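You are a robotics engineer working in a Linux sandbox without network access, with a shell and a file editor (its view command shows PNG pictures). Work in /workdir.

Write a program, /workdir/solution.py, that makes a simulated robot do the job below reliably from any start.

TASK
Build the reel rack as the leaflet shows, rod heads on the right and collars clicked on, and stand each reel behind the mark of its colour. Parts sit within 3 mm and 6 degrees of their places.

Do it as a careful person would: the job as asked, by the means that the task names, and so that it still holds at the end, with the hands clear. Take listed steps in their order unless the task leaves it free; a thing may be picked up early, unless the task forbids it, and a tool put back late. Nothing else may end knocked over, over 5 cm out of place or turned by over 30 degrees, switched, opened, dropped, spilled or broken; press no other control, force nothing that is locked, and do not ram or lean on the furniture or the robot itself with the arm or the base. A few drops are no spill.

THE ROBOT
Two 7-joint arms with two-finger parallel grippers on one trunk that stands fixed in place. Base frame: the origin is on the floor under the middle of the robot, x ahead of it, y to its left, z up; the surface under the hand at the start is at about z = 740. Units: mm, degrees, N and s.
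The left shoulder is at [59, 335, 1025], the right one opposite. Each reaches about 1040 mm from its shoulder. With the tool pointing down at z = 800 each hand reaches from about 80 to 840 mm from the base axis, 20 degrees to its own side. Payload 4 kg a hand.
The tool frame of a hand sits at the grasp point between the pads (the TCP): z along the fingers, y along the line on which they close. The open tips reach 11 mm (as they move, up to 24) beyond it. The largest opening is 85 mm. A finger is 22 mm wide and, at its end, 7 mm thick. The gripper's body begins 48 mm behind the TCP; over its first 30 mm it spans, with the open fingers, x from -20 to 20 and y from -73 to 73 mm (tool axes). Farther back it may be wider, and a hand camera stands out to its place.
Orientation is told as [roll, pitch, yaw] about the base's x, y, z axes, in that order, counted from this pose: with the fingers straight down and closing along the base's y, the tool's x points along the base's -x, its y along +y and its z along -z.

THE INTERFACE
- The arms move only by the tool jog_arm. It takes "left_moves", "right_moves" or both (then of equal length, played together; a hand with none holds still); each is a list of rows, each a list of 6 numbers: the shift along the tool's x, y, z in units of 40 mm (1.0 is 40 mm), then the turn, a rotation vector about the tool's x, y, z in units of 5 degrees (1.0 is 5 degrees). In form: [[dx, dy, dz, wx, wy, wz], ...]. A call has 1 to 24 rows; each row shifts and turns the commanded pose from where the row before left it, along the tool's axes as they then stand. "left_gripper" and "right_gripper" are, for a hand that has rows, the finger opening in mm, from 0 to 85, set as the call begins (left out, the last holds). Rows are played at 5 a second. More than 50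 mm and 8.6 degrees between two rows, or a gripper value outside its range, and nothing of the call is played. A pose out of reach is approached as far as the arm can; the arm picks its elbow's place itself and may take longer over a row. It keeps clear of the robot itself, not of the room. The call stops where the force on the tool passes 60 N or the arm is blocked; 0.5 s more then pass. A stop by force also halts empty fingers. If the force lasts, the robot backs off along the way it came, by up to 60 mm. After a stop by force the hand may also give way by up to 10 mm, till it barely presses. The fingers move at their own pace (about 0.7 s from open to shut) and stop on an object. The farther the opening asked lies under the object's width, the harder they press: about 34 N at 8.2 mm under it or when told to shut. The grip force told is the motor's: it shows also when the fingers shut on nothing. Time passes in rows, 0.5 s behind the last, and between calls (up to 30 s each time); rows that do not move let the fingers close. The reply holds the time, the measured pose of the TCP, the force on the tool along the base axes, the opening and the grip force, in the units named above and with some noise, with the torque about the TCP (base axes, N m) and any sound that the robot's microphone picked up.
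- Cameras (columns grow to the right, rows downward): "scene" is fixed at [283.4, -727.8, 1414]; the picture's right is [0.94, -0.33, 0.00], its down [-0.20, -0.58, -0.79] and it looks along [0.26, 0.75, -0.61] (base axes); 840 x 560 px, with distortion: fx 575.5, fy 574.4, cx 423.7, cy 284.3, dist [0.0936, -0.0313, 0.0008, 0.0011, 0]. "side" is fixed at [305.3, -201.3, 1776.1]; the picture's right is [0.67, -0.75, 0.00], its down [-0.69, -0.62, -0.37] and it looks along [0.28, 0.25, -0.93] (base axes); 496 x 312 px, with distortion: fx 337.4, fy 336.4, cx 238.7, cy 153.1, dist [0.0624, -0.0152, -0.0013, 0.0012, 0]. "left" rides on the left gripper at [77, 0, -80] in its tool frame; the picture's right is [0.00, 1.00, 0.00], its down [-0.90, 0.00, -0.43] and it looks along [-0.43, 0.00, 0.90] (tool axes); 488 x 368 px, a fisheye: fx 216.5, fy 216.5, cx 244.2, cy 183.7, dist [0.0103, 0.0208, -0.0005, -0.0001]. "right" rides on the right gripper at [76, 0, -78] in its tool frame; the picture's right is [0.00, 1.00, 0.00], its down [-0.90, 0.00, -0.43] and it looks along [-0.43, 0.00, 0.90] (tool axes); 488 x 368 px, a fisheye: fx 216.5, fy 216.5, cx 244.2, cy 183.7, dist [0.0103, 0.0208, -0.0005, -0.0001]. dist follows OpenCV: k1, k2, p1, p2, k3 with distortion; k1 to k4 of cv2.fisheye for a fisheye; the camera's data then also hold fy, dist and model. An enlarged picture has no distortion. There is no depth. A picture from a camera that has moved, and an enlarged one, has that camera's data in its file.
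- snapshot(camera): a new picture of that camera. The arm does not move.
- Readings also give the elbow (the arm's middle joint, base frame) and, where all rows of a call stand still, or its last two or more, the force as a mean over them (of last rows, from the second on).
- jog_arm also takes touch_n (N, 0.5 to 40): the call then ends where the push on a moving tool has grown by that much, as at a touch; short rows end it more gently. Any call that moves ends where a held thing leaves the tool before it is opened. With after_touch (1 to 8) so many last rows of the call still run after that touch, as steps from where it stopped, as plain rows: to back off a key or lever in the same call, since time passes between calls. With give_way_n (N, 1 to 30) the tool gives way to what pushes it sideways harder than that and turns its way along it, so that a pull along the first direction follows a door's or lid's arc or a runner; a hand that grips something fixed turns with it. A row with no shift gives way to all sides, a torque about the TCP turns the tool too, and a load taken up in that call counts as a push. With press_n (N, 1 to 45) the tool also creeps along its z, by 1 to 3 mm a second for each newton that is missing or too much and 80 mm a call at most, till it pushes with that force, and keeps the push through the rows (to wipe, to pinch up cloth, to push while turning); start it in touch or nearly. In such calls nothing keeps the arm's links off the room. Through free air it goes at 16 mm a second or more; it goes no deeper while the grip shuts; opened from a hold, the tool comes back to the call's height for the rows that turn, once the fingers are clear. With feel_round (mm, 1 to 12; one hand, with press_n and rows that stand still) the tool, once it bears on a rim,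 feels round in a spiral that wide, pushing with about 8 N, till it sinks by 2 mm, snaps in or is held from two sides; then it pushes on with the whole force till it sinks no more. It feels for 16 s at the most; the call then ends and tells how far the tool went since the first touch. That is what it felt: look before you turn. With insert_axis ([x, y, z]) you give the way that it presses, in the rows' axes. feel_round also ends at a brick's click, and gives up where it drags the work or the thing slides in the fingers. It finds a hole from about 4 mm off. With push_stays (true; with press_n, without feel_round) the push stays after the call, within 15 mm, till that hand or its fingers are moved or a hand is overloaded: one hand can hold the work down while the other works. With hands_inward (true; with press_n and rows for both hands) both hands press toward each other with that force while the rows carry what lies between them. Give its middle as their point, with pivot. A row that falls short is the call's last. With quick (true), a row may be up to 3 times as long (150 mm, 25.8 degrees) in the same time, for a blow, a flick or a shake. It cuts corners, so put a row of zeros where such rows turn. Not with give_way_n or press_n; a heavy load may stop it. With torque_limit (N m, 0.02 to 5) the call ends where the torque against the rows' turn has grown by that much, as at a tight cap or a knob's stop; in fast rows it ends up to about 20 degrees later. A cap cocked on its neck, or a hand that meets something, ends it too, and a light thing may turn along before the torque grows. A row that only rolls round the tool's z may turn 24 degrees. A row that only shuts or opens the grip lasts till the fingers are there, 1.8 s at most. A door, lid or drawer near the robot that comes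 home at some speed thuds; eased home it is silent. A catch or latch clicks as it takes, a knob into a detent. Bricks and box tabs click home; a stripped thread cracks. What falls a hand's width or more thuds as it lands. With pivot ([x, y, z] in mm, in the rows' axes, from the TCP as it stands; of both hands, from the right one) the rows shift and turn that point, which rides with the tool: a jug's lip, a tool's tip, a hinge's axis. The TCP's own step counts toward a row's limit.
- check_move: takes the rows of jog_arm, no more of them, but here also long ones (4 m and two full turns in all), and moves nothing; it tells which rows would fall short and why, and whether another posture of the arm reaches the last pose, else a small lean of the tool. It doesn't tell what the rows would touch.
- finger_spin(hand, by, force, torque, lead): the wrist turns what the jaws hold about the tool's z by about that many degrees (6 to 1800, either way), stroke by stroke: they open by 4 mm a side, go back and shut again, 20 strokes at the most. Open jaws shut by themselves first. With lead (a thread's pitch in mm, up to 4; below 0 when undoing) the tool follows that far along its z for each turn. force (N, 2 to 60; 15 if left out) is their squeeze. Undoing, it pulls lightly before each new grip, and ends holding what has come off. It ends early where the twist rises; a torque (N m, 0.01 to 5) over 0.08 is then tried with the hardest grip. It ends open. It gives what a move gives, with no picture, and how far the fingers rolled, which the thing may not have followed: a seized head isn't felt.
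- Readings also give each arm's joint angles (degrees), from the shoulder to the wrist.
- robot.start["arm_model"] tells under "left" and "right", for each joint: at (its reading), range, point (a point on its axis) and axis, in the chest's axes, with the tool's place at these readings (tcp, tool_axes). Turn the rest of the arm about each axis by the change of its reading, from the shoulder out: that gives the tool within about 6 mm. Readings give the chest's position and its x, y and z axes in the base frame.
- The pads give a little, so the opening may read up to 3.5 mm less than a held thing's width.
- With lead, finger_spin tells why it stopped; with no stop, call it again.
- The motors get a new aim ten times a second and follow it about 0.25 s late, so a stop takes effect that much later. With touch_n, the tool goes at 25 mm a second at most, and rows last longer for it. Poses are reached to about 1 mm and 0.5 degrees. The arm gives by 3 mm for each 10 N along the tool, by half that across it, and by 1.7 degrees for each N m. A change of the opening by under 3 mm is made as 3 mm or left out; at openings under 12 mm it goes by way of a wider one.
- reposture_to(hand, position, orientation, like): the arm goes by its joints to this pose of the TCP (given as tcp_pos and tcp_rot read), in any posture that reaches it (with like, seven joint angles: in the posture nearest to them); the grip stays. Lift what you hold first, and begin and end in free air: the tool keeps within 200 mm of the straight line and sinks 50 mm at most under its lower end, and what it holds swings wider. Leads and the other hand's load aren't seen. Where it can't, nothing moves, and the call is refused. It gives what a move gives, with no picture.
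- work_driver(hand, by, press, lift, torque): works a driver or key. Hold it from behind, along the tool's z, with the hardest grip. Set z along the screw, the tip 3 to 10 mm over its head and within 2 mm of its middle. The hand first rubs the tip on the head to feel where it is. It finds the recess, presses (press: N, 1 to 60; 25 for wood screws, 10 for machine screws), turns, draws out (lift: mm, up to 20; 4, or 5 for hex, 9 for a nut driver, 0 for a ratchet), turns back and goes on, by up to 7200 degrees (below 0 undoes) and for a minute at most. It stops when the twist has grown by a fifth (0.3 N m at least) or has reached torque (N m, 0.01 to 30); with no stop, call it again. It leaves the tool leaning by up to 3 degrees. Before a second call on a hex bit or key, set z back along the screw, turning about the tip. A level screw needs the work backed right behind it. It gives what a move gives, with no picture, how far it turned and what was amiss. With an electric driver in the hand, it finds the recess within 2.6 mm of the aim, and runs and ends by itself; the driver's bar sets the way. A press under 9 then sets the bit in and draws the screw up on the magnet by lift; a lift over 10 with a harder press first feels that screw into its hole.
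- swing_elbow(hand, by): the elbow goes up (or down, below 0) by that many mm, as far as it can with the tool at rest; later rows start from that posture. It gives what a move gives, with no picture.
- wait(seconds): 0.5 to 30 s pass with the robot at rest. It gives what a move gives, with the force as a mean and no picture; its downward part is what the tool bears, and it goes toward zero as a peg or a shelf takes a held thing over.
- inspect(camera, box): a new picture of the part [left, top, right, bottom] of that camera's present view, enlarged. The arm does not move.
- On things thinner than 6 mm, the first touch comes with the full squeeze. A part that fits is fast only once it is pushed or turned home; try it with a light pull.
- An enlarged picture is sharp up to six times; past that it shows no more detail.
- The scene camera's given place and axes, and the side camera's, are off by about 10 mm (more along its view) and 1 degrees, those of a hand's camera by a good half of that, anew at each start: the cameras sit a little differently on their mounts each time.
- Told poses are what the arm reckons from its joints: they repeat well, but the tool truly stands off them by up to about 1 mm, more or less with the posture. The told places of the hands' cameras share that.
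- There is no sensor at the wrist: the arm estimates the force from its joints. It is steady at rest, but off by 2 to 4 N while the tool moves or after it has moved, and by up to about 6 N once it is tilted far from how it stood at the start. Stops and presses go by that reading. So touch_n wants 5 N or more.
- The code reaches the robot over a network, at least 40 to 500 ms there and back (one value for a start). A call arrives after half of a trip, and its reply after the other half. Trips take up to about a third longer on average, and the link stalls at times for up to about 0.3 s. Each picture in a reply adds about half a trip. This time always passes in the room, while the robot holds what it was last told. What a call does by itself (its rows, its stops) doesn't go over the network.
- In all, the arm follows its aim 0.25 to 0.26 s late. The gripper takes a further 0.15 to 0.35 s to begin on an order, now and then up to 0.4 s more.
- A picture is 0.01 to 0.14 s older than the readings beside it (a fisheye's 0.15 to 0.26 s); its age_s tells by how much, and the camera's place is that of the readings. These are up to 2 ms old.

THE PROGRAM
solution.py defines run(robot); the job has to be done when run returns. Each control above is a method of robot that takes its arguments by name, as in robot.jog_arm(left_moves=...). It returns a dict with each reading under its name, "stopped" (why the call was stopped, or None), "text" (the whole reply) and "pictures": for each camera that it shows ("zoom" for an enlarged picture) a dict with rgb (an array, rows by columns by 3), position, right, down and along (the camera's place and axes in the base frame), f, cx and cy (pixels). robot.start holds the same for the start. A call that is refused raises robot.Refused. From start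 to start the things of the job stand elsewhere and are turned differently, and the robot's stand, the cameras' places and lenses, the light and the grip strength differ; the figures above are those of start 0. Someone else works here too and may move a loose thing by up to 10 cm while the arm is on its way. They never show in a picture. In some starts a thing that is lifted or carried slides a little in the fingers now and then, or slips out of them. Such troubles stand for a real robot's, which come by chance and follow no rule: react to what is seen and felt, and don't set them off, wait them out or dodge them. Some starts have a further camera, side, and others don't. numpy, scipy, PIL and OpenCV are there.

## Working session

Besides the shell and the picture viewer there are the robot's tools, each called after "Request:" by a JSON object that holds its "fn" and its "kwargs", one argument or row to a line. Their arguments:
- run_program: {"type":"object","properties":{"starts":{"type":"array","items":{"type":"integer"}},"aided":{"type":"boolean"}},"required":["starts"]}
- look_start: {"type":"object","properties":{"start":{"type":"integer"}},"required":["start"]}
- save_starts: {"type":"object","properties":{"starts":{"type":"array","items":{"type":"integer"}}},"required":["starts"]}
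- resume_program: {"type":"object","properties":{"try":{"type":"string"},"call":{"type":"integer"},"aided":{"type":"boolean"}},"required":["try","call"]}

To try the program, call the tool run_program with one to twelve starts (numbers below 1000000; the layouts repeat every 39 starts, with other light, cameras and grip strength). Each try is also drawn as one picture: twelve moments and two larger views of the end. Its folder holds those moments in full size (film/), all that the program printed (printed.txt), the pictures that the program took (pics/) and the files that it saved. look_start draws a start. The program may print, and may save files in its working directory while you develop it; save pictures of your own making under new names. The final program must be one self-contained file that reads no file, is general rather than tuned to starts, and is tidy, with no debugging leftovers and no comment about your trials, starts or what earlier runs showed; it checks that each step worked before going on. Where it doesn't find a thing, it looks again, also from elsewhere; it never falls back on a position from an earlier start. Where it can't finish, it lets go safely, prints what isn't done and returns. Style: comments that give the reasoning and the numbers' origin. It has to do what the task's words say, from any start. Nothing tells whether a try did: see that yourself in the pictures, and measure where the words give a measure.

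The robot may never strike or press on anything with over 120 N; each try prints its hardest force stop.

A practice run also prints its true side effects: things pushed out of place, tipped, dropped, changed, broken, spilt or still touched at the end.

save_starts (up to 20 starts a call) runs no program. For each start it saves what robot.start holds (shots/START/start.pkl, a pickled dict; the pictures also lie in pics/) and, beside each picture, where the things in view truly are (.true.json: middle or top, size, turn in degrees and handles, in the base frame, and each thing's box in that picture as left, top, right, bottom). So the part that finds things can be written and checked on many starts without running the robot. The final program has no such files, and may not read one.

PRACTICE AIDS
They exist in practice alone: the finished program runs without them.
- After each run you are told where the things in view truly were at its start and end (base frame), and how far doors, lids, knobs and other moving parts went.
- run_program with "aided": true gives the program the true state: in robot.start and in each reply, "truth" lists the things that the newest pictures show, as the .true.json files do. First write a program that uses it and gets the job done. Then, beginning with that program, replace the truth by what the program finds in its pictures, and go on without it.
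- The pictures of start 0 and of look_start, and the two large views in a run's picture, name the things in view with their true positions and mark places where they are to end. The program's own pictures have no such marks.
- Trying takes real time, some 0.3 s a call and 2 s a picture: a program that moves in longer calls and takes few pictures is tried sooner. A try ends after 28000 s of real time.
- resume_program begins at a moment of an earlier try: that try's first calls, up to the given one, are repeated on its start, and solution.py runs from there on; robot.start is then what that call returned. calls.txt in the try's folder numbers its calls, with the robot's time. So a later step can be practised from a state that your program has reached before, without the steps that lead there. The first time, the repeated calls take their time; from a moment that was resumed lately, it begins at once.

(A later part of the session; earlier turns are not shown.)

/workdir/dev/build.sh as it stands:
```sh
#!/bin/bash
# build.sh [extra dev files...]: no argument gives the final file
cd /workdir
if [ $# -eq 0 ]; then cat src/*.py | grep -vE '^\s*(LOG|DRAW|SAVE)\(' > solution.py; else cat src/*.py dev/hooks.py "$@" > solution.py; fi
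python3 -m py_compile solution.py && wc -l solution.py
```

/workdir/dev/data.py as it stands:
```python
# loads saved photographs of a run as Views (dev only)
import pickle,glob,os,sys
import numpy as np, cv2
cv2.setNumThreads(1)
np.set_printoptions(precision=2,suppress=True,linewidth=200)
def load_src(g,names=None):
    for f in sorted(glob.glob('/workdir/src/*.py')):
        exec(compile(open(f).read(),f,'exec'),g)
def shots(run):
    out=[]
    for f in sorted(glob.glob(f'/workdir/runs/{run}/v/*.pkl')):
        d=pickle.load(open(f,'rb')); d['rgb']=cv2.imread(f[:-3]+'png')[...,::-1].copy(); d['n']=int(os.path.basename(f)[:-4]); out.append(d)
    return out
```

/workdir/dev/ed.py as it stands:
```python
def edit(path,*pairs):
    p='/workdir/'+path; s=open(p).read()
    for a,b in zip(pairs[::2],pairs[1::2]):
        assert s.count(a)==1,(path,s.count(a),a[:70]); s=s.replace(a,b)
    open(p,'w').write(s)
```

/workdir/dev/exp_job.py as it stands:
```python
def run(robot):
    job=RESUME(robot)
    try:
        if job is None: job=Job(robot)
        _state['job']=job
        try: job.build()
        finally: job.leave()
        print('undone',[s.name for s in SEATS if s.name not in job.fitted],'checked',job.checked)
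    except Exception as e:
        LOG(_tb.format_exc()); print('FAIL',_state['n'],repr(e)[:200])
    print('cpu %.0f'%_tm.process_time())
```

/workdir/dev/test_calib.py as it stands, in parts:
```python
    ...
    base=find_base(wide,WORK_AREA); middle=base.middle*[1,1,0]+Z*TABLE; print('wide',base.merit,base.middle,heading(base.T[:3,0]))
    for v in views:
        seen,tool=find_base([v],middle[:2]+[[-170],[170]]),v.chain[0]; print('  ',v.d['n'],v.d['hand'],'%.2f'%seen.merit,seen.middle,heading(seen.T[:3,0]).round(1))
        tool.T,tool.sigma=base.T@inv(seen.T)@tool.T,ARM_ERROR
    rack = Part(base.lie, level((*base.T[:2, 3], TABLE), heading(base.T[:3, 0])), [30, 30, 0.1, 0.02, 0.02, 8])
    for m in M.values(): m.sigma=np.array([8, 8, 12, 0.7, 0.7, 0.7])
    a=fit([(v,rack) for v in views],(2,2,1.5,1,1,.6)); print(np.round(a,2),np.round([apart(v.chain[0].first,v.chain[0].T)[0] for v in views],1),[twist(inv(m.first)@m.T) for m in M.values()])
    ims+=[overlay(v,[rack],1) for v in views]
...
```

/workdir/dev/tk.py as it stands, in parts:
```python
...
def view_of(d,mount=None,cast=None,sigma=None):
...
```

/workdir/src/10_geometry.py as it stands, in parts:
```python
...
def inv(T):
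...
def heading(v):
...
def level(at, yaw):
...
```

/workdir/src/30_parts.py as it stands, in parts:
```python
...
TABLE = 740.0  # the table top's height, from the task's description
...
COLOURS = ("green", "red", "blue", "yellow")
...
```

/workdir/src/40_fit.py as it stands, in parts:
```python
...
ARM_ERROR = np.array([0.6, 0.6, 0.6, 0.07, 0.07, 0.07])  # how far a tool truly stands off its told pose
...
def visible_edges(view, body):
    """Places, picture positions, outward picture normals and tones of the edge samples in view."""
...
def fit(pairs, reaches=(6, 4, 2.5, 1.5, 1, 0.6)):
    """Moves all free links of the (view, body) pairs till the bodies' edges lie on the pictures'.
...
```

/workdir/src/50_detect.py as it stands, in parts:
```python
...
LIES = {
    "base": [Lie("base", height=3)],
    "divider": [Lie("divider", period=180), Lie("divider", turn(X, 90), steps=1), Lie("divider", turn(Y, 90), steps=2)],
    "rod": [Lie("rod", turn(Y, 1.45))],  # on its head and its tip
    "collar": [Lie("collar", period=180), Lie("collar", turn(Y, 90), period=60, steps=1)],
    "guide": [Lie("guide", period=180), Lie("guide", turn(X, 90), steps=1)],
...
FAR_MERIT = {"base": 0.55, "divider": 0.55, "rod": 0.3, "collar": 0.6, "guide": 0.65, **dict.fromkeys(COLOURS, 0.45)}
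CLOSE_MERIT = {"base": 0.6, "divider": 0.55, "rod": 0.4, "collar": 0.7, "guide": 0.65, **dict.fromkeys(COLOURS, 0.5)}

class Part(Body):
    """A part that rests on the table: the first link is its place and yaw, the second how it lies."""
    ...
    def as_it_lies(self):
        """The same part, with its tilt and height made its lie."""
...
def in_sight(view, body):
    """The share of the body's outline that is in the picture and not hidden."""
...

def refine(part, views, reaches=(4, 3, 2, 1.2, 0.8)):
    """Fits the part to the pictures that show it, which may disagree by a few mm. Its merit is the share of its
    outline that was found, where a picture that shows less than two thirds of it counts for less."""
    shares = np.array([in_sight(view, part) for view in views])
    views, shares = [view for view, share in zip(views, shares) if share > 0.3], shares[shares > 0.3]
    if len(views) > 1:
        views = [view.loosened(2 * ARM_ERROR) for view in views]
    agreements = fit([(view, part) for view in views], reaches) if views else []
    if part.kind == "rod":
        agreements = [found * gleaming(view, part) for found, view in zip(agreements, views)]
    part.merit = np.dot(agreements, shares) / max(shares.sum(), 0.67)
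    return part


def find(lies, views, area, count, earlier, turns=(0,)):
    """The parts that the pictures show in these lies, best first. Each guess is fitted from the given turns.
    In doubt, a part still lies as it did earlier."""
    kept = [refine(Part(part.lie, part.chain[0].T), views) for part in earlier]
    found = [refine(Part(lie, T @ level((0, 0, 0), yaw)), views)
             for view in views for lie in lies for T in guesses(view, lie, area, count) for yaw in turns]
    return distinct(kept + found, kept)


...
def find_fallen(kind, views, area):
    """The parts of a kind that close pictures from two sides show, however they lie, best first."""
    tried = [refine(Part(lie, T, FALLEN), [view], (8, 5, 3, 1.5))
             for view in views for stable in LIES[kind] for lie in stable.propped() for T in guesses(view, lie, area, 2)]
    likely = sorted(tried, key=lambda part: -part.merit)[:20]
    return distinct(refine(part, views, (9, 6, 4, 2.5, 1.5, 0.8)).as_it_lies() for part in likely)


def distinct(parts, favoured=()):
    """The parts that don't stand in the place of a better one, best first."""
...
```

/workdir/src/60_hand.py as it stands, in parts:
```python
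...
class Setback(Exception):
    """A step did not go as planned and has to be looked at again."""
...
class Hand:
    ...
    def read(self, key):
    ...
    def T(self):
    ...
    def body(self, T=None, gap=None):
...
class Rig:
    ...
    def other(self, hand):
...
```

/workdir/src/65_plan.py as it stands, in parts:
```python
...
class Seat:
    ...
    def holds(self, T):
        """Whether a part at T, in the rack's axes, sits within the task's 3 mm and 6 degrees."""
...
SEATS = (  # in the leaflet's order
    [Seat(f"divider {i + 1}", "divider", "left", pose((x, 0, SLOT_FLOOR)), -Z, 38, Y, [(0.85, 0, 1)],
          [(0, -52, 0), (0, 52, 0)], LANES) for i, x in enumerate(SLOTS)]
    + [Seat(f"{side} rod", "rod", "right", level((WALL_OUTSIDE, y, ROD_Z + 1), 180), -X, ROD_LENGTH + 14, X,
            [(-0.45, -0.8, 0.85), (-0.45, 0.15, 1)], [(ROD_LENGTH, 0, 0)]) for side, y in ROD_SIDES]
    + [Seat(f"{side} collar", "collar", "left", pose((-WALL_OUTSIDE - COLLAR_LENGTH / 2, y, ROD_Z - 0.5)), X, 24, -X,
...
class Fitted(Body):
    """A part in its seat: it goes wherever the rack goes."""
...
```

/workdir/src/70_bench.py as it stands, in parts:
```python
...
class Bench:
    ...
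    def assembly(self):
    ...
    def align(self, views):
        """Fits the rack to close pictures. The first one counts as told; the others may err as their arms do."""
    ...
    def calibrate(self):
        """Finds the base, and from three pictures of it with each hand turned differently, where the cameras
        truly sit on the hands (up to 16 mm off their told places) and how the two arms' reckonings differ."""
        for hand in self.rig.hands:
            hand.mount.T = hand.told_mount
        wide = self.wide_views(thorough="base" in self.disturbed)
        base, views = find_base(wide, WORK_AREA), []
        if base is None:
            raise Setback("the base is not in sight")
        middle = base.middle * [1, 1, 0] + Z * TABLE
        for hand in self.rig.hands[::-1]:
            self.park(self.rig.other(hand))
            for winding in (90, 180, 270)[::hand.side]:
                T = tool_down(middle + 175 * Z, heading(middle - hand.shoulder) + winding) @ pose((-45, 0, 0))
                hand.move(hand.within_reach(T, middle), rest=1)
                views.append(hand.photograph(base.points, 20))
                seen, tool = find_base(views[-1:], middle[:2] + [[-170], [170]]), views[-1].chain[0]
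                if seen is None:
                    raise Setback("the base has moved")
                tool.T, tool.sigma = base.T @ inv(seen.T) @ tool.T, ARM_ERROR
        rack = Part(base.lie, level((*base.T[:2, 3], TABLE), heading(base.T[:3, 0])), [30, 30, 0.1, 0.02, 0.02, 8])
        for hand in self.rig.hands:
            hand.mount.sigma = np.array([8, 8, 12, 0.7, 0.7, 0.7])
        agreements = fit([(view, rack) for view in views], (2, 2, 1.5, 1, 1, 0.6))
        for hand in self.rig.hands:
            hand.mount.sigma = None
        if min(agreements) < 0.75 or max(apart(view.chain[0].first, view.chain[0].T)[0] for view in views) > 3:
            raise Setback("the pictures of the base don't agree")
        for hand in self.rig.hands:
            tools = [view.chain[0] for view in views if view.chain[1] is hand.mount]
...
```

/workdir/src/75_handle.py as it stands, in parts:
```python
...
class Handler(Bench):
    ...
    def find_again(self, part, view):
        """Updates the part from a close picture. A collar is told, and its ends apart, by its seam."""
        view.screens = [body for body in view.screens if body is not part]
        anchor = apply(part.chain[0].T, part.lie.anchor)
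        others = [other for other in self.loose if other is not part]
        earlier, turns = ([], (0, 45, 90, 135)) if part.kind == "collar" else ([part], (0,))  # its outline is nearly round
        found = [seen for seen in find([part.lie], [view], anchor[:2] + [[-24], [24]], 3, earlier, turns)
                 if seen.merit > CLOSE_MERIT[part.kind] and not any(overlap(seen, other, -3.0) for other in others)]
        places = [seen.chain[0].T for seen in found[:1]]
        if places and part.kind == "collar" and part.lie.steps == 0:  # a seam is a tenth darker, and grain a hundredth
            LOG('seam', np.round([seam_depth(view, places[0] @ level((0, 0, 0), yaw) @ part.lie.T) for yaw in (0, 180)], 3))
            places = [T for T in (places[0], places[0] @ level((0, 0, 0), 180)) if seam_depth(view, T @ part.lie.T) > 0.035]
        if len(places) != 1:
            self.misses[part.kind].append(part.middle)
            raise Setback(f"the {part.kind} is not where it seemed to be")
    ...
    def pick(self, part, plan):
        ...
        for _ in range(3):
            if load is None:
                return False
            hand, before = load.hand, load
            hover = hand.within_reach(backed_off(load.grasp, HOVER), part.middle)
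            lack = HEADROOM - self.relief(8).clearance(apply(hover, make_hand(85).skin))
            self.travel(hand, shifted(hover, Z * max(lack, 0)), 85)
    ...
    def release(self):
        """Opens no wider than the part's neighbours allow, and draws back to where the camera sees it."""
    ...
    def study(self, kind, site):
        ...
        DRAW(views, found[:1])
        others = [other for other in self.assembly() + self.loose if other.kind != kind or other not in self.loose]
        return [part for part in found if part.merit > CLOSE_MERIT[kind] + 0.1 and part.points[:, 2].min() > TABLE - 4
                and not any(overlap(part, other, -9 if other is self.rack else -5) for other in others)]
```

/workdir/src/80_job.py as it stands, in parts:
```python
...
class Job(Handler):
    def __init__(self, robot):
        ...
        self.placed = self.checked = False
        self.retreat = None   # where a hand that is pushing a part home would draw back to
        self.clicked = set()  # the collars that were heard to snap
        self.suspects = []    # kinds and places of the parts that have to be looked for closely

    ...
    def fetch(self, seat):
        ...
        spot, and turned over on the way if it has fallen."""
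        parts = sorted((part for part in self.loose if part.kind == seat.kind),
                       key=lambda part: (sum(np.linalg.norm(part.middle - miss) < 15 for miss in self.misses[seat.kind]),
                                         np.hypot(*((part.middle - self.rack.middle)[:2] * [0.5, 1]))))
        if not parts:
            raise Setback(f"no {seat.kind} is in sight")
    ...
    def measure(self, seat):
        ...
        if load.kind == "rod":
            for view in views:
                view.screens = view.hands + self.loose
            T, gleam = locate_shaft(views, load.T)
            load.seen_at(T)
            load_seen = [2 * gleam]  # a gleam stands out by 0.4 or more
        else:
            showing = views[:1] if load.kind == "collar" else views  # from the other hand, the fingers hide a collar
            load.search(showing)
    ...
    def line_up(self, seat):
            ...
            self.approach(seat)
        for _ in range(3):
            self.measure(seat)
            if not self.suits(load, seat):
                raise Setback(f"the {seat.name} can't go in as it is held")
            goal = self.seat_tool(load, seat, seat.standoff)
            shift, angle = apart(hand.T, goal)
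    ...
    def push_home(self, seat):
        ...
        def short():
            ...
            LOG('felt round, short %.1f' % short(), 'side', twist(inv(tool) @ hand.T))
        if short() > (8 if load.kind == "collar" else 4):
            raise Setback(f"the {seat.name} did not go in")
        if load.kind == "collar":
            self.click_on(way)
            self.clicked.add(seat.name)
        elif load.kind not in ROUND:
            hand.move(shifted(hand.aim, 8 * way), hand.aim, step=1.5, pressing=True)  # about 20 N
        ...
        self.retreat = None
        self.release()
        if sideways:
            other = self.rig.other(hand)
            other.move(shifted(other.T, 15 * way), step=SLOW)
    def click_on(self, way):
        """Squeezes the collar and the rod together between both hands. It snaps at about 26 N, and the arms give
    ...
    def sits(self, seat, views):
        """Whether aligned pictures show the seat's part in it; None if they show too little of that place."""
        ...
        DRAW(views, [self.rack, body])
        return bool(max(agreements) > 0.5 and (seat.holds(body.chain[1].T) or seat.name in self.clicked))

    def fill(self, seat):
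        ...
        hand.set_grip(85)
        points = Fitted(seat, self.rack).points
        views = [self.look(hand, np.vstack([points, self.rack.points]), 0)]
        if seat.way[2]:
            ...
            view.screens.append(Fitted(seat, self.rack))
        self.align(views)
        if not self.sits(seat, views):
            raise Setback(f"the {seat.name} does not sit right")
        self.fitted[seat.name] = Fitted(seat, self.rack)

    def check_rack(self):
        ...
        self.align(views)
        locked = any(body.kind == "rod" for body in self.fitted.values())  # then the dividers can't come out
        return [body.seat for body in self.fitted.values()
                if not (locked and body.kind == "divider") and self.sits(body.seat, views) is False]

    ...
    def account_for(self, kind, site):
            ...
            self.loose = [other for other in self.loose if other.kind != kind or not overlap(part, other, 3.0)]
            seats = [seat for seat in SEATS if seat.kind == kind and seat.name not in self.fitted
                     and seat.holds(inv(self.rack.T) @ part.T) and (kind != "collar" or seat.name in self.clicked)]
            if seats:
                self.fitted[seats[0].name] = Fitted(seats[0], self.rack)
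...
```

View /workdir/tmp/m.png

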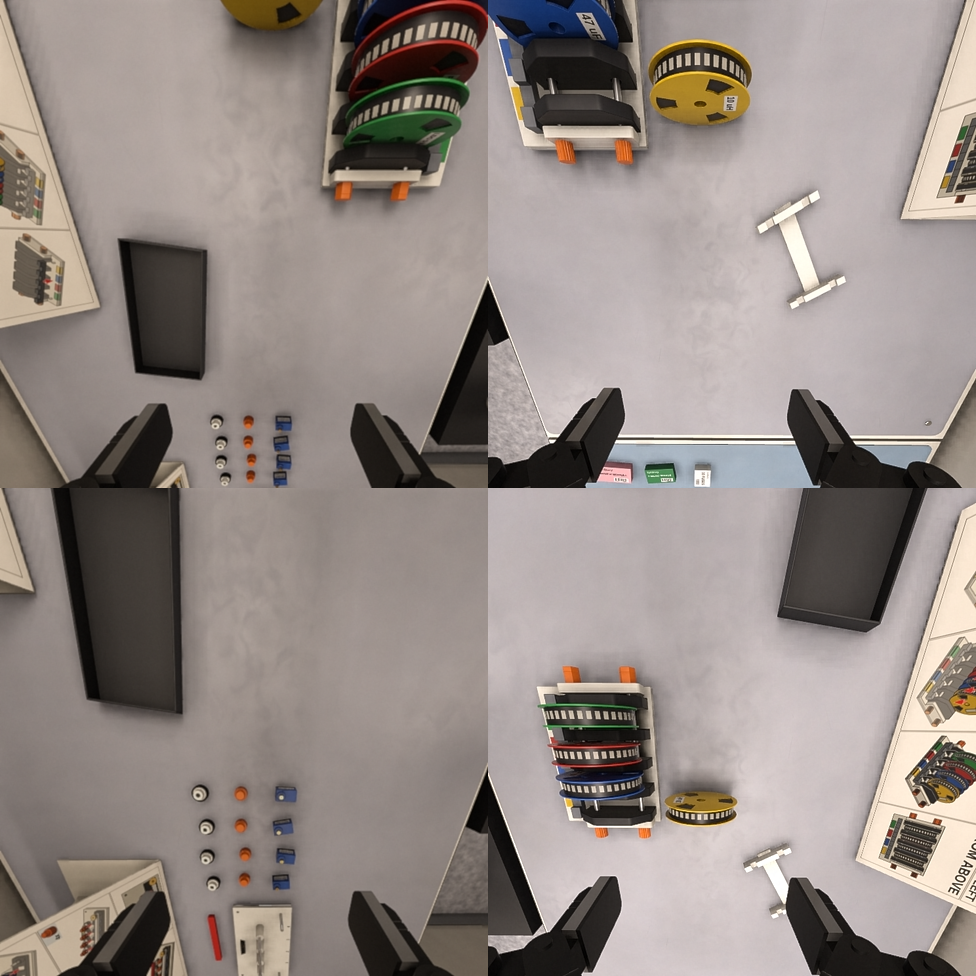

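```bash
cd /workdir/dev && cat > t1.py <<'E'
exec(open('/workdir/dev/tk.py').read())
S=[d for d in shots('016_start13') if 'wide' in d['tag'] and d['n']>640]
for d in S:
    v=view_of(d); rack=Part(LIES['base'][0],d['rack']@inv(LIES['base'][0].T))
    v.screens=v.hands+[rack]+[Fitted(s,rack) for s in SEATS if s.name in d['fitted']]
    print(d['n'],'%.2f'%in_sight(v,rack),len(visible_edges(v,rack)[0]),fit([(v,rack)],(4,3,2,1.2,.8)))
E
python3 t1.py
```

```text
661 0.19 128 [np.float64(0.8984375)]
662 0.21 145 [np.float64(0.9097222222222222)]
664 0.00 0 [np.float64(0.0)]
665 0.29 167 [np.float64(1.0)]
667 0.19 128 [np.float64(0.9375)]
668 0.21 144 [np.float64(0.9305555555555556)]
670 0.00 0 [np.float64(0.0)]
671 0.31 177 [np.float64(0.9940119760479041)]
673 0.17 115 [np.float64(0.9391304347826087)]
674 0.33 194 [np.float64(0.9845360824742269)]
676 0.04 26 [np.float64(0.9230769230769231)]
677 0.18 88 [np.float64(0.9655172413793104)]
```

```bash
cd /workdir && cat > dev/p1.py <<'E'
from ed import edit
edit('src/50_detect.py',
'''def refine(part, views, reaches=(4, 3, 2, 1.2, 0.8)):
    """Fits the part to the pictures that show it, which may disagree by a few mm. Its merit is the share of its
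    outline that was found, where a picture that shows less than two thirds of it counts for less."""
    shares = np.array([in_sight(view, part) for view in views])
    views, shares = [view for view, share in zip(views, shares) if share > 0.3], shares[shares > 0.3]''',
'''def refine(part, views, reaches=(4, 3, 2, 1.2, 0.8)):
    """Fits the part to the pictures that show it, which may disagree by a few mm. Its merit is the share of its
    outline that was found, and less if too little is in sight. The full rack hides three quarters of its base."""
    enough = 0.25 if part.kind == "base" and any(isinstance(body, Fitted) for body in views[0].screens) else 0.67
    shares = np.array([in_sight(view, part) for view in views])
    views, shares = [view for view, share in zip(views, shares) if share > 0.45 * enough], shares[shares > 0.45 * enough]''',
'''max(shares.sum(), 0.67)''','''max(shares.sum(), enough)''',
'''"collar": 0.7, "guide": 0.65, **dict.fromkeys(COLOURS, 0.5)}''','''"collar": 0.7, "guide": 0.65, **dict.fromkeys(COLOURS, 0.5)}''',
'''    """The parts of a kind that close pictures from two sides show, however they lie, best first."""''',
'''    """The parts of a kind that close pictures from two sides show, however they lie, best first.
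    They tell a height only to some 3 mm, so in doubt a part lies on the bare table."""''',
'''    return distinct(refine(part, views, (9, 6, 4, 2.5, 1.5, 0.8)).as_it_lies() for part in likely)''',
'''    fallen = [refine(part, views, (9, 6, 4, 2.5, 1.5, 0.8)).as_it_lies() for part in likely]
    plain = find(LIES[kind], views, area, 2, [])
    return distinct(plain + fallen, plain)''',
'''def find(lies, views, area, count, earlier, turns=(0,)):
    """The parts that the pictures show in these lies, best first. Each guess is fitted from the given turns.
    In doubt, a part still lies as it did earlier."""
''','''def find(lies, views, area, count, earlier, turns=(0,)):
    """The parts that the pictures show in these lies, best first. Each guess is fitted from the given turns.
    In doubt, a part still lies as it did earlier."""
''')
E
grep -n "find(" src/*.py; grep -ah "find_again collar merit 0\.[78]" -B3 runs/01[3-6]*/log.txt | grep -a "find_again collar" | cut -c1-200
```

```text
src/50_detect.py:142:def find(lies, views, area, count, earlier, turns=(0,)):
src/55_table.py:31:        for part in find(lies, self.views, WORK_AREA, count + 5, earlier):
src/75_handle.py:38:        found = [seen for seen in find([part.lie], [view], anchor[:2] + [[-24], [24]], 3, earlier, turns)
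[334 784s] find_again collar merit 0.83 [671.56  45.01 748.76] yaw -101.0 true ([672.0, 44.0, 749.0], 62.0, 90)
[365 888s] find_again collar merit 0.83 [671.92  44.86 748.97] yaw -101.0 true ([672.0, 44.0, 749.0], 62.0, 90)
[458 1185s] find_again collar merit 0.83 [672.17  44.81 749.41] yaw -101.2 true ([672.0, 44.0, 749.0], 62.0, 90)
[405 1002s] find_again collar merit 0.70 [581.82 440.38 750.42] yaw -109.5 true ([443.0, 1.0, 773.0], 178.0, 90)
[491 1292s] find_again collar merit 0.81 [766.66  -3.23 745.91] yaw -70.9 true ([766.0, -4.0, 749.0], 92.0, 90)
[434 977s] find_again collar merit 0.70 [564.2  173.48 748.3 ] yaw 69.0 true ([565.0, 172.0, 749.0], -21.0, 90)
```

```bash
cd /workdir && cat > dev/p1.py <<'E'
from ed import edit
edit('src/50_detect.py',
'''    outline that was found, where a picture that shows less than two thirds of it counts for less."""
    shares = np.array([in_sight(view, part) for view in views])
    views, shares = [view for view, share in zip(views, shares) if share > 0.3], shares[shares > 0.3]''',
'''    outline that was found, and less if too little is in sight. The full rack hides three quarters of its base."""
    enough = 0.25 if part.kind == "base" and any(isinstance(body, Fitted) for body in views[0].screens) else 0.67
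    shares = np.array([in_sight(view, part) for view in views])
    views, shares = list(itertools.compress(views, shares > 0.45 * enough)), shares[shares > 0.45 * enough]''',
'''max(shares.sum(), 0.67)''','''max(shares.sum(), enough)''',
'''"rod": 0.4, "collar": 0.7,''','''"rod": 0.4, "collar": 0.8,''',
'''    """The parts of a kind that close pictures from two sides show, however they lie, best first."""''',
'''    """The parts of a kind that close pictures from two sides show, however they lie, best first.
    The pictures tell a height only to some 3 mm, so in doubt a part lies on the bare table."""''',
'''    return distinct(refine(part, views, (9, 6, 4, 2.5, 1.5, 0.8)).as_it_lies() for part in likely)''',
'''    plain = find(LIES[kind], views, area, 2, [], close=True)
    return distinct(plain + [refine(part, views, (9, 6, 4, 2.5, 1.5, 0.8)).as_it_lies() for part in likely], plain)''',
'''def find(lies, views, area, count, earlier, turns=(0,)):
    """The parts that the pictures show in these lies, best first. Each guess is fitted from the given turns.
    In doubt, a part still lies as it did earlier."""
    kept = [refine(Part(part.lie, part.chain[0].T), views) for part in earlier]
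''','''def find(lies, views, area, count, earlier, close=False):
    """The parts that the pictures show in these lies, best first. In doubt, a part still lies as it did earlier.
    A collar's outline is nearly round: to get its yaw from close pictures, it is fitted from four turns."""
    turns = (0, 45, 90, 135) if close and lies[0].kind == "collar" else (0,)
    kept = [refine(Part(part.lie, part.chain[0].T), views) for part in earlier if len(turns) == 1]
''')
edit('src/75_handle.py',
'''        earlier, turns = ([], (0, 45, 90, 135)) if part.kind == "collar" else ([part], (0,))  # its outline is nearly round
        found = [seen for seen in find([part.lie], [view], anchor[:2] + [[-24], [24]], 3, earlier, turns)''',
'''        found = [seen for seen in find([part.lie], [view], anchor[:2] + [[-24], [24]], 3, [part], close=True)''',
'''        for _ in range(3):
            if load is None:
                return False
            hand, before = load.hand, load
''','''        for _ in range(2):  # once more from the new side, if the look has changed the grasp
            if load is None:
                break
            hand, before = load.hand, load
''',
'''        else:
            return False
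        tool, grip = load.grasp, load.grip
''','''        if load is None:
            return False
        hand, tool, grip = load.hand, load.grasp, load.grip
''',
'''        others = [other for other in self.assembly() + self.loose if other.kind != kind or other not in self.loose]
''','''        # A rod may stick in the rack's holes.
        others = [other for other in self.loose if other.kind != kind] + self.assembly() * (kind != "rod")
''')
edit('src/70_bench.py',
'''        middle = base.middle * [1, 1, 0] + Z * TABLE
''','''        rack = Part(base.lie, level((*base.T[:2, 3], TABLE), heading(base.T[:3, 0])), [30, 30, 0.1, 0.02, 0.02, 8])
        middle = rack.middle * [1, 1, 0] + Z * TABLE
''',
'''                tool.T, tool.sigma = base.T @ inv(seen.T) @ tool.T, ARM_ERROR
        rack = Part(base.lie, level((*base.T[:2, 3], TABLE), heading(base.T[:3, 0])), [30, 30, 0.1, 0.02, 0.02, 8])
''','''                tool.T, tool.sigma = rack.T @ inv(seen.T) @ tool.T, ARM_ERROR  # the fit starts with the edges in place
''')
edit('src/80_job.py',
'''        self.retreat = None   # where a hand that is pushing a part home would draw back to
        self.clicked = set()  # the collars that were heard to snap
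        self.suspects = []    # kinds''','''        self.retreat = None  # where a hand that is pushing a part home would draw back to
        self.suspects = []   # kinds''',
'''        parts = sorted((part for part in self.loose if part.kind == seat.kind),
                       key=lambda part: (sum(np.linalg.norm(part.middle - miss) < 15 for miss in self.misses[seat.kind]),
                                         np.hypot(*((part.middle - self.rack.middle)[:2] * [0.5, 1]))))
''','''        def distance(part):
            misses = sum(np.linalg.norm(part.middle - miss) < 15 for miss in self.misses[seat.kind])
            return np.hypot(*((part.middle - self.rack.middle)[:2] * [0.5, 1])) + 150 * misses

        parts = sorted((part for part in self.loose if part.kind == seat.kind), key=distance)
''',
'''        if short() > (8 if load.kind == "collar" else 4):''','''        if short() > (8 if load.kind in COLOURS + ("collar",) else 4):  # a reel may have slid down in the fingers''',
'''            self.click_on(way)
            self.clicked.add(seat.name)
''','''            self.click_on(way)
''',
'''        return bool(max(agreements) > 0.5 and (seat.holds(body.chain[1].T) or seat.name in self.clicked))''',
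'''        return bool(max(agreements) > 0.5 and seat.holds(body.chain[1].T))''',
'''        self.retreat = None
        self.release()
        if sideways:''','''        self.release()
        self.fitted[seat.name], self.retreat, self.in_work = Fitted(seat, self.rack), None, None
        if sideways:''',
'''        points = Fitted(seat, self.rack).points
''','''        points = self.fitted[seat.name].points
''',
'''        for view in views:
            view.screens.append(Fitted(seat, self.rack))
        self.align(views)
        if not self.sits(seat, views):
            raise Setback(f"the {seat.name} does not sit right")
        self.fitted[seat.name] = Fitted(seat, self.rack)
''','''        self.align(views)
        if seat.kind != "collar" and not self.sits(seat, views):  # for a collar, the click is the proof
            raise Setback(f"the {seat.name} does not sit right")
''',
'''        locked = any(body.kind == "rod" for body in self.fitted.values())  # then the dividers can't come out
        return [body.seat for body in self.fitted.values()
                if not (locked and body.kind == "divider") and self.sits(body.seat, views) is False]''',
'''        locked = ["collar"] + ["divider" for body in self.fitted.values() if body.kind == "rod"]  # these can't come out
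        return [body.seat for body in self.fitted.values() if body.kind not in locked and self.sits(body.seat, views) is False]''',
'''            seats = [seat for seat in SEATS if seat.kind == kind and seat.name not in self.fitted
                     and seat.holds(inv(self.rack.T) @ part.T) and (kind != "collar" or seat.name in self.clicked)]
''','''            seats = [seat for seat in SEATS if seat.kind == kind != "collar" and seat.name not in self.fitted
                     and seat.holds(inv(self.rack.T) @ part.T)]
''')
edit('dev/test_calib.py','''    for v in views:
        seen''','''    rack = Part(base.lie, level((*base.T[:2, 3], TABLE), heading(base.T[:3, 0])), [30, 30, 0.1, 0.02, 0.02, 8])
    for v in views:
        seen''','''tool.T,tool.sigma=base.T@inv(seen.T)@tool.T,ARM_ERROR
    rack = Part(base.lie, level((*base.T[:2, 3], TABLE), heading(base.T[:3, 0])), [30, 30, 0.1, 0.02, 0.02, 8])
''','''tool.T,tool.sigma=rack.T@inv(seen.T)@tool.T,ARM_ERROR
''')
E
cd dev && python3 p1.py && for r in 016_start3 016_start9 015_start8; do python3 test_calib.py $r | grep -v "^  "; done
```

```text
wide 0.9599332220367279 [462.44 -26.15 751.01] 148.20493506120047
[1. 1. 1. 1. 1. 1.] [0.9 0.7 1.  1.1 0.7 0.8] [array([-0.49,  5.37,  1.08,  0.  ,  0.33, -0.57]), array([ -2.7 ,   3.18, -14.24,  -0.41,  -0.33,   0.53])]
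wide 0.9582637729549248 [462.38 -26.25 750.8 ] 148.22895746687783
[1. 1. 1. 1. 1. 1.] [0.7 0.5 0.6 0.5 0.7 0.7] [array([-0.85,  5.85,  1.32, -0.02,  0.28, -0.55]), array([ -2.74,   3.37, -14.12,  -0.43,  -0.33,   0.58])]
wide 0.9599332220367279 [462.29 -26.42 750.64] 148.23899742488433
[1. 1. 1. 1. 1. 1.] [0.6 0.6 0.8 0.6 0.6 0.8] [array([-0.56,  5.72,  1.29, -0.02,  0.29, -0.56]), array([ -2.63,   3.35, -14.16,  -0.42,  -0.34,   0.56])]
wide 0.9709208400646203 [460.9  -31.01 763.35] 146.93898173532432
[1. 1. 1. 1. 1. 1.] [0.7 0.5 0.7 0.7 0.5 0.7] [array([-0.79,  5.91,  1.38,  0.  ,  0.31, -0.56]), array([ -2.75,   3.19, -14.19,  -0.42,  -0.33,   0.58])]
wide 0.9496981891348089 [558.89 -96.98 767.89] -163.9615957471804
[1.   0.98 1.   1.   1.   0.99] [1.1 0.9 1.3 1.3 0.8 1.1] [array([ 3.16, -3.11,  1.87, -0.01,  0.15,  0.27]), array([ 5.65, -7.13, -7.81,  0.  , -0.31, -0.4 ])]
wide 0.96 [463.02 -43.96 764.95] -40.94960063001176
[1.   1.   0.99 1.   1.   1.  ] [0.9 0.6 1.2 1.1 0.8 0.9] [array([-0.85, -1.52, -9.62,  0.33,  0.01,  0.13]), array([-4.87, -6.21, -3.07,  0.4 ,  0.12, -0.12])]
```

```bash
cd /workdir && cat > dev/p1.py <<'E'
from ed import edit
edit('src/80_job.py','''        self.release()
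        self.fitted[seat.name], self.retreat, self.in_work = Fitted(seat, self.rack), None, None
''','''        self.fitted[seat.name], self.retreat = Fitted(seat, self.rack), None
        self.release()
        self.in_work = None
''')
E
cd dev && python3 p1.py && python3 dry.py 0 9 13 14 && cd .. && dev/build.sh dev/exp_job.py; python3 dev/list.py | cut -c1-200 | sed -n 14,27p
```

```text
0 cpu 9 sim 592 rack [ 410. -100.] bL0 dL0 dL0 dL0 dL0 dL0 rR0 rR0 cL5 cL0 cL11 cL0 gL0 gL0 rL0 bL0 yL0 []
9 cpu 9 sim 614 rack [ 420. -160.] bR0 dL0 dL0 dL0 dL0 dL0 rR0 rR5 cR5 cL0 cL13 cL0 gL0 gL0 rL0 bL0 yL0 []
13 cpu 7 sim 591 rack [ 420. -100.] bR0 dL0 dL0 dL0 dL0 dL0 rR0 rR0 cR8 cL0 cR13 cL0 gL0 gL0 rL0 bL0 yL0 []
14 cpu 7 sim 570 rack [ 420. -100.] bL0 dL0 dL0 dL0 dL0 dL0 rR0 rR0 cL11 cR18 cL0 gL0 gL0 rL0 bL0 yL0 []
2023 solution.py
divider (472,190,771|-89)(485,155,771|-87)(490,242,771|-95)(493,83,771|-96)(499,305,771|-75); blue (662,292,793|38); servo (507,387,757|-93); green (667,139,793|38); guide (605,-54,750|-83); collar (6
--- 7 ['scene', 'right', 'left', 'side'] [504.0, 447.5, 1081.6] [375.4, -19.8, 1000.8] [-0.0, 0.1, 1024.9] [  57.   686.5 1496.2]
divider (405,258,771|-127)(519,282,771|-104)(523,394,771|-84)(524,451,771|-63)(540,211,771|-91); blue (717,442,793|26); servo (507,537,757|-93); green (689,293,793|26); guide (667,150,750|-85); collar
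--- 8 ['scene', 'right', 'left', 'side'] [496.9, 221.8, 1029.4] [501.8, -209.3, 984.0] [0.1, -0.1, 1024.9] [ 266.3  693.7 1399.7]
divider (497,236,771|-85)(510,292,771|-68)(518,136,771|-66)(520,361,771|-110)(533,197,771|-82); blue (682,282,793|49); green (716,134,793|49); guide (661,-112,750|-118); collar (631,8,749|98)(743,-59,
--- 9 ['scene', 'right', 'left', 'side'] [506.7, 288.9, 1021.8] [509.5, -189.5, 1002.1] [-0.1, 0.0, 1024.8] [ 758.8  754.8 1377.3]
divider (455,271,771|-59)(504,366,771|-82)(515,186,771|-86)(526,135,771|-86)(578,263,771|-77); blue (710,354,793|42); servo (557,437,757|-93); green (726,202,793|42); guide (499,50,750|21); collar (72
--- 10 ['scene', 'right', 'left', 'side'] [469.7, 274.4, 1020.2] [452.0, -85.1, 1061.2] [-0.1, 0.0, 1024.8] [ 402.3 -726.3 1439.7]
divider (479,166,771|-96)(496,336,771|-96)(509,210,771|-99)(519,269,771|-69)(543,415,771|-78); blue (715,362,793|32); servo (507,487,757|-93); green (703,210,793|32); guide (663,27,750|-102); collar (
--- 11 ['scene', 'right', 'left', 'side'] [447.7, 308.2, 1086.7] [537.5, -80.9, 997.6] [-0.1, -0.0, 1024.8] [ 214.7  884.5 1756.3]
divider (403,382,771|-77)(406,210,771|-125)(445,308,771|-62)(523,147,771|-71)(528,207,771|-73); blue (681,378,793|32); green (670,226,793|32); guide (653,91,750|-72); collar (712,-25,749|46)(741,139,7
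--- 12 ['scene', 'right', 'left', 'side'] [473.4, 266.9, 1058.3] [518.6, -162.3, 1012.4] [-0.0, 0.0, 1024.8] [ 692.1  650.7 1491.8]
divider (476,278,771|-86)(480,350,771|-71)(516,189,771|-89)(545,230,771|-85)(549,145,771|-91); blue (707,310,793|34); green (699,158,793|34); guide (642,-39,750|101); collar (702,10,749|107)(704,64,74
--- 13 ['scene', 'right', 'left', 'side'] [510.0, 188.5, 1000.6] [512.6, -180.1, 1045.7] [0.1, -0.1, 1024.7] [ -65.5 1186.8 1836.1]
```

Request:
{"fn": "run_program", "kwargs": {
  "starts": [14,15,16,17,18,19],
  "aided": true
}}

```text
start 14: the program ran to its end; ended at 994 s after 484 calls; force stops 0; side effects: none; picture: runs/017_start14/film.png
truly, at the start (base frame, mm): reel rack base middle [478.0, 13.0, 763.0], turned -149.0 degrees; black divider middle [584.0, 333.0, 771.0], turned -97.0 degrees; black divider middle [455.0, 280.0, 771.0], turned -94.0 degrees; black divider middle [524.0, 233.0, 771.0], turned -90.0 degrees; black divider middle [571.0, 193.0, 771.0], turned -93.0 degrees; black divider middle [568.0, 153.0, 771.0], turned -87.0 degrees; steel rod middle [607.0, -298.0, 758.0], turned 7.0 degrees; steel rod middle [656.0, -290.0, 758.0], turned 7.0 degrees; grey tape guide middle [674.0, 12.0, 750.0], turned -132.0 degrees; blue reel middle [732.0, 325.0, 793.0], turned 32.0 degrees; yellow reel middle [729.0, 274.0, 793.0], turned 32.0 degrees; red reel middle [725.0, 224.0, 793.0], turned 32.0 degrees; green reel middle [722.0, 173.0, 793.0], turned 32.0 degrees; orange collar middle [694.0, -81.0, 749.0], turned 85.0 degrees; orange collar middle [805.0, -44.0, 749.0], turned 63.0 degrees; blue servo middle [557.0, 437.0, 757.0], turned -93.0 degrees
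truly, at the end (base frame, mm): reel rack base middle [405.0, -99.0, 763.0], turned -90.0 degrees; black divider middle [422.0, -172.0, 781.0], turned -90.0 degrees; black divider middle [422.0, -136.0, 781.0], turned -89.0 degrees; black divider middle [421.0, -99.0, 781.0], turned -89.0 degrees; black divider middle [421.0, -62.0, 781.0], turned -89.0 degrees; black divider middle [421.0, -26.0, 781.0], turned -89.0 degrees; steel rod middle [456.0, -102.0, 773.0], turned 0.0 degrees; steel rod middle [387.0, -102.0, 773.0], turned 1.0 degrees; grey tape guide middle [356.0, -99.0, 768.0], turned 90.0 degrees; blue reel middle [422.0, -118.0, 816.0], turned 83.0 degrees; yellow reel middle [422.0, -154.0, 816.0], turned 179.0 degrees; red reel middle [421.0, -79.0, 816.0], turned 0.0 degrees; green reel middle [421.0, -43.0, 816.0], turned -1.0 degrees; orange collar middle [455.0, 3.0, 773.0], turned 1.0 degrees; orange collar middle [387.0, 3.0, 773.0], turned -180.0 degrees; blue servo middle [557.0, 437.0, 757.0], turned -93.0 degrees
front collar: stopped in row 10 (left hand): the held thing left the tool; the commanded pose is now the measured one
undone [] checked True
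cpu 61

start 15: the program ran to its end; ended at 1022 s after 540 calls; force stops 0; side effects: none; picture: runs/017_start15/film.png
truly, at the start (base frame, mm): reel rack base middle [625.0, 103.0, 763.0], turned -10.0 degrees; black divider middle [555.0, 470.0, 771.0], turned -81.0 degrees; black divider middle [449.0, 361.0, 771.0], turned -67.0 degrees; black divider middle [582.0, 387.0, 771.0], turned -101.0 degrees; black divider middle [442.0, 265.0, 771.0], turned -64.0 degrees; black divider middle [440.0, 117.0, 771.0], turned -60.0 degrees; steel rod middle [728.0, -139.0, 758.0], turned -7.0 degrees; steel rod middle [777.0, -143.0, 758.0], turned -7.0 degrees; grey tape guide middle [528.0, -184.0, 750.0], turned -13.0 degrees; blue reel middle [773.0, 427.0, 793.0], turned 18.0 degrees; yellow reel middle [758.0, 379.0, 793.0], turned 18.0 degrees; red reel middle [742.0, 331.0, 793.0], turned 18.0 degrees; green reel middle [726.0, 282.0, 793.0], turned 18.0 degrees; orange collar middle [800.0, 158.0, 749.0], turned 49.0 degrees; orange collar middle [760.0, 101.0, 749.0], turned 102.0 degrees; blue servo middle [557.0, 537.0, 757.0], turned -93.0 degrees
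truly, at the end (base frame, mm): reel rack base middle [355.0, -101.0, 763.0], turned -90.0 degrees; black divider middle [371.0, -175.0, 781.0], turned -90.0 degrees; black divider middle [372.0, -101.0, 781.0], turned -90.0 degrees; black divider middle [371.0, -138.0, 781.0], turned -90.0 degrees; black divider middle [372.0, -64.0, 781.0], turned -90.0 degrees; black divider middle [372.0, -27.0, 781.0], turned -90.0 degrees; steel rod middle [406.0, -104.0, 773.0], turned 0.0 degrees; steel rod middle [338.0, -103.0, 773.0], turned 0.0 degrees; grey tape guide middle [305.0, -101.0, 768.0], turned -90.0 degrees; blue reel middle [372.0, -119.0, 816.0], turned 180.0 degrees; yellow reel middle [372.0, -156.0, 816.0], turned 180.0 degrees; red reel middle [372.0, -83.0, 816.0], turned 0.0 degrees; green reel middle [372.0, -45.0, 816.0], turned -19.0 degrees; orange collar middle [338.0, 2.0, 773.0], turned 0.0 degrees; orange collar middle [406.0, 2.0, 773.0], turned 0.0 degrees; blue servo middle [557.0, 537.0, 757.0], turned -93.0 degrees
divider 5: stopped in row 23 (left hand): the held thing left the tool; the commanded pose is now the measured one
divider 5: the divider 5 is not held as it was
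undone [] checked True
cpu 133

start 16: the program ran to its end; ended at 867 s after 455 calls; force stops 0; side effects: none; picture: runs/017_start16/film.png
truly, at the start (base frame, mm): reel rack base middle [495.0, -84.0, 763.0], turned -119.0 degrees; black divider middle [509.0, 374.0, 771.0], turned -100.0 degrees; black divider middle [536.0, 292.0, 771.0], turned -98.0 degrees; black divider middle [419.0, 234.0, 771.0], turned -100.0 degrees; black divider middle [416.0, 94.0, 771.0], turned -82.0 degrees; black divider middle [532.0, 118.0, 771.0], turned -58.0 degrees; steel rod middle [694.0, -284.0, 758.0], turned 27.0 degrees; steel rod middle [737.0, -259.0, 758.0], turned 27.0 degrees; grey tape guide middle [671.0, 47.0, 750.0], turned -112.0 degrees; blue reel middle [683.0, 331.0, 793.0], turned 32.0 degrees; yellow reel middle [680.0, 281.0, 793.0], turned 32.0 degrees; red reel middle [676.0, 230.0, 793.0], turned 32.0 degrees; green reel middle [673.0, 179.0, 793.0], turned 32.0 degrees; orange collar middle [775.0, -60.0, 749.0], turned 86.0 degrees; orange collar middle [670.0, -73.0, 749.0], turned 54.0 degrees; reel tote middle [678.0, 255.0, 754.0], turned 86.0 degrees
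truly, at the end (base frame, mm): reel rack base middle [403.0, -99.0, 763.0], turned -90.0 degrees; black divider middle [420.0, -173.0, 781.0], turned -90.0 degrees; black divider middle [420.0, -136.0, 781.0], turned -90.0 degrees; black divider middle [420.0, -99.0, 781.0], turned -90.0 degrees; black divider middle [420.0, -25.0, 781.0], turned -90.0 degrees; black divider middle [420.0, -62.0, 781.0], turned -90.0 degrees; steel rod middle [386.0, -101.0, 773.0], turned 0.0 degrees; steel rod middle [454.0, -101.0, 773.0], turned 0.0 degrees; grey tape guide middle [354.0, -99.0, 768.0], turned 90.0 degrees; blue reel middle [420.0, -117.0, 816.0], turned -12.0 degrees; yellow reel middle [420.0, -154.0, 816.0], turned 126.0 degrees; red reel middle [420.0, -80.0, 816.0], turned 0.0 degrees; green reel middle [420.0, -44.0, 816.0], turned 0.0 degrees; orange collar middle [386.0, 4.0, 773.0], turned 1.0 degrees; orange collar middle [454.0, 4.0, 773.0], turned 179.0 degrees; blue servo middle [507.0, 437.0, 757.0], turned -93.0 degrees
undone [] checked True
cpu 44

start 17: the program ran to its end; ended at 902 s after 471 calls; force stops 0; side effects: none; picture: runs/017_start17/film.png
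truly, at the start (base frame, mm): reel rack base middle [473.0, -51.0, 763.0], turned -15.0 degrees; black divider middle [401.0, 274.0, 771.0], turned -102.0 degrees; black divider middle [497.0, 321.0, 771.0], turned -87.0 degrees; black divider middle [523.0, 251.0, 771.0], turned -113.0 degrees; black divider middle [415.0, 100.0, 771.0], turned -74.0 degrees; black divider middle [576.0, 90.0, 771.0], turned -65.0 degrees; steel rod middle [619.0, -322.0, 758.0], turned 20.0 degrees; steel rod middle [665.0, -303.0, 758.0], turned 20.0 degrees; grey tape guide middle [647.0, -94.0, 750.0], turned -103.0 degrees; blue reel middle [668.0, 353.0, 793.0], turned 38.0 degrees; yellow reel middle [670.0, 302.0, 793.0], turned 38.0 degrees; red reel middle [672.0, 251.0, 793.0], turned 38.0 degrees; green reel middle [674.0, 201.0, 793.0], turned 38.0 degrees; orange collar middle [702.0, 36.0, 749.0], turned 48.0 degrees; orange collar middle [694.0, 122.0, 749.0], turned 117.0 degrees; reel tote middle [671.0, 277.0, 754.0], turned 92.0 degrees
truly, at the end (base frame, mm): reel rack base middle [402.0, -98.0, 763.0], turned -89.0 degrees; black divider middle [419.0, -135.0, 781.0], turned -89.0 degrees; black divider middle [420.0, -171.0, 781.0], turned -89.0 degrees; black divider middle [418.0, -98.0, 781.0], turned -89.0 degrees; black divider middle [416.0, -25.0, 781.0], turned -89.0 degrees; black divider middle [417.0, -61.0, 781.0], turned -89.0 degrees; steel rod middle [384.0, -101.0, 773.0], turned -179.0 degrees; steel rod middle [452.0, -100.0, 773.0], turned 1.0 degrees; grey tape guide middle [352.0, -99.0, 768.0], turned 91.0 degrees; blue reel middle [418.0, -116.0, 816.0], turned -175.0 degrees; yellow reel middle [419.0, -154.0, 816.0], turned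 -1.0 degrees; red reel middle [417.0, -79.0, 816.0], turned -178.0 degrees; green reel middle [417.0, -43.0, 816.0], turned -179.0 degrees; orange collar middle [450.0, 5.0, 773.0], turned 1.0 degrees; orange collar middle [381.0, 4.0, 773.0], turned -179.0 degrees; blue servo middle [507.0, 437.0, 757.0], turned -93.0 degrees
undone [] checked True
cpu 48

start 18: the program ran to its end; ended at 834 s after 337 calls; force stops 0; side effects: none; picture: runs/017_start18/film.png
truly, at the start (base frame, mm): reel rack base middle [486.0, -137.0, 763.0], turned -45.0 degrees; black divider middle [562.0, 322.0, 771.0], turned -79.0 degrees; black divider middle [447.0, 165.0, 771.0], turned -99.0 degrees; black divider middle [569.0, 214.0, 771.0], turned -93.0 degrees; black divider middle [478.0, 42.0, 771.0], turned -101.0 degrees; black divider middle [544.0, 111.0, 771.0], turned -109.0 degrees; steel rod middle [704.0, -292.0, 758.0], turned 7.0 degrees; steel rod middle [753.0, -283.0, 758.0], turned 7.0 degrees; grey tape guide middle [657.0, -1.0, 750.0], turned 99.0 degrees; blue reel middle [729.0, 291.0, 793.0], turned 46.0 degrees; yellow reel middle [738.0, 241.0, 793.0], turned 46.0 degrees; red reel middle [746.0, 191.0, 793.0], turned 46.0 degrees; green reel middle [755.0, 141.0, 793.0], turned 46.0 degrees; orange collar middle [698.0, -122.0, 749.0], turned 75.0 degrees; orange collar middle [709.0, -44.0, 749.0], turned 72.0 degrees; blue servo middle [557.0, 387.0, 757.0], turned -93.0 degrees
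truly, at the end (base frame, mm): reel rack base middle [404.0, -121.0, 763.0], turned -90.0 degrees; black divider middle [421.0, -194.0, 781.0], turned -90.0 degrees; black divider middle [421.0, -121.0, 781.0], turned -89.0 degrees; black divider middle [421.0, -158.0, 781.0], turned -90.0 degrees; black divider middle [421.0, -47.0, 781.0], turned -90.0 degrees; black divider middle [421.0, -84.0, 781.0], turned -90.0 degrees; steel rod middle [704.0, -292.0, 758.0], turned 8.0 degrees; steel rod middle [455.0, -123.0, 773.0], turned 0.0 degrees; grey tape guide middle [657.0, -1.0, 750.0], turned 99.0 degrees; blue reel middle [729.0, 291.0, 793.0], turned 46.0 degrees; yellow reel middle [738.0, 241.0, 793.0], turned 46.0 degrees; red reel middle [746.0, 191.0, 793.0], turned 46.0 degrees; green reel middle [755.0, 141.0, 793.0], turned 46.0 degrees; orange collar middle [698.0, -122.0, 749.0], turned 75.0 degrees; orange collar middle [709.0, -44.0, 749.0], turned 72.0 degrees; blue servo middle [560.0, 443.0, 757.0], turned -81.0 degrees
placing the base: the base has moved
front rod: no rod is in sight
front rod: no rod is in sight
front rod: no rod is in sight
front rod: no rod is in sight
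front rod: no rod is in sight
front rod: no rod is in sight
front rod: no rod is in sight
undone ['front rod', 'back collar', 'front collar', 'tape guide', 'green reel', 'red reel', 'blue reel', 'yellow reel'] checked False
cpu 297

start 19: the program ran to its end; ended at 845 s after 453 calls; force stops 0; side effects: none; picture: runs/017_start19/film.png
truly, at the start (base frame, mm): reel rack base middle [556.0, -58.0, 763.0], turned 179.0 degrees; black divider middle [604.0, 229.0, 771.0], turned -89.0 degrees; black divider middle [543.0, 184.0, 771.0], turned -102.0 degrees; black divider middle [569.0, 132.0, 771.0], turned -93.0 degrees; black divider middle [534.0, 90.0, 771.0], turned -83.0 degrees; black divider middle [595.0, 49.0, 771.0], turned -92.0 degrees; steel rod middle [727.0, -336.0, 758.0], turned -1.0 degrees; steel rod middle [777.0, -336.0, 758.0], turned -1.0 degrees; grey tape guide middle [557.0, -211.0, 750.0], turned 26.0 degrees; blue reel middle [750.0, 237.0, 793.0], turned 36.0 degrees; yellow reel middle [750.0, 186.0, 793.0], turned 36.0 degrees; red reel middle [749.0, 136.0, 793.0], turned 36.0 degrees; green reel middle [749.0, 85.0, 793.0], turned 36.0 degrees; orange collar middle [748.0, -165.0, 749.0], turned 76.0 degrees; orange collar middle [748.0, -127.0, 749.0], turned 61.0 degrees; blue servo middle [557.0, 337.0, 757.0], turned -93.0 degrees
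truly, at the end (base frame, mm): reel rack base middle [394.0, -99.0, 763.0], turned -90.0 degrees; black divider middle [411.0, -172.0, 781.0], turned -90.0 degrees; black divider middle [410.0, -136.0, 781.0], turned -90.0 degrees; black divider middle [410.0, -99.0, 781.0], turned -90.0 degrees; black divider middle [410.0, -62.0, 781.0], turned -90.0 degrees; black divider middle [410.0, -25.0, 781.0], turned -90.0 degrees; steel rod middle [444.0, -102.0, 773.0], turned -180.0 degrees; steel rod middle [376.0, -102.0, 773.0], turned 0.0 degrees; grey tape guide middle [344.0, -99.0, 768.0], turned -90.0 degrees; blue reel middle [410.0, -117.0, 816.0], turned -180.0 degrees; yellow reel middle [410.0, -155.0, 816.0], turned -179.0 degrees; red reel middle [410.0, -81.0, 816.0], turned -180.0 degrees; green reel middle [410.0, -44.0, 816.0], turned -180.0 degrees; orange collar middle [376.0, 3.0, 773.0], turned 0.0 degrees; orange collar middle [444.0, 4.0, 773.0], turned -180.0 degrees; blue servo middle [554.0, 449.0, 757.0], turned -97.0 degrees
undone [] checked True
cpu 43
```

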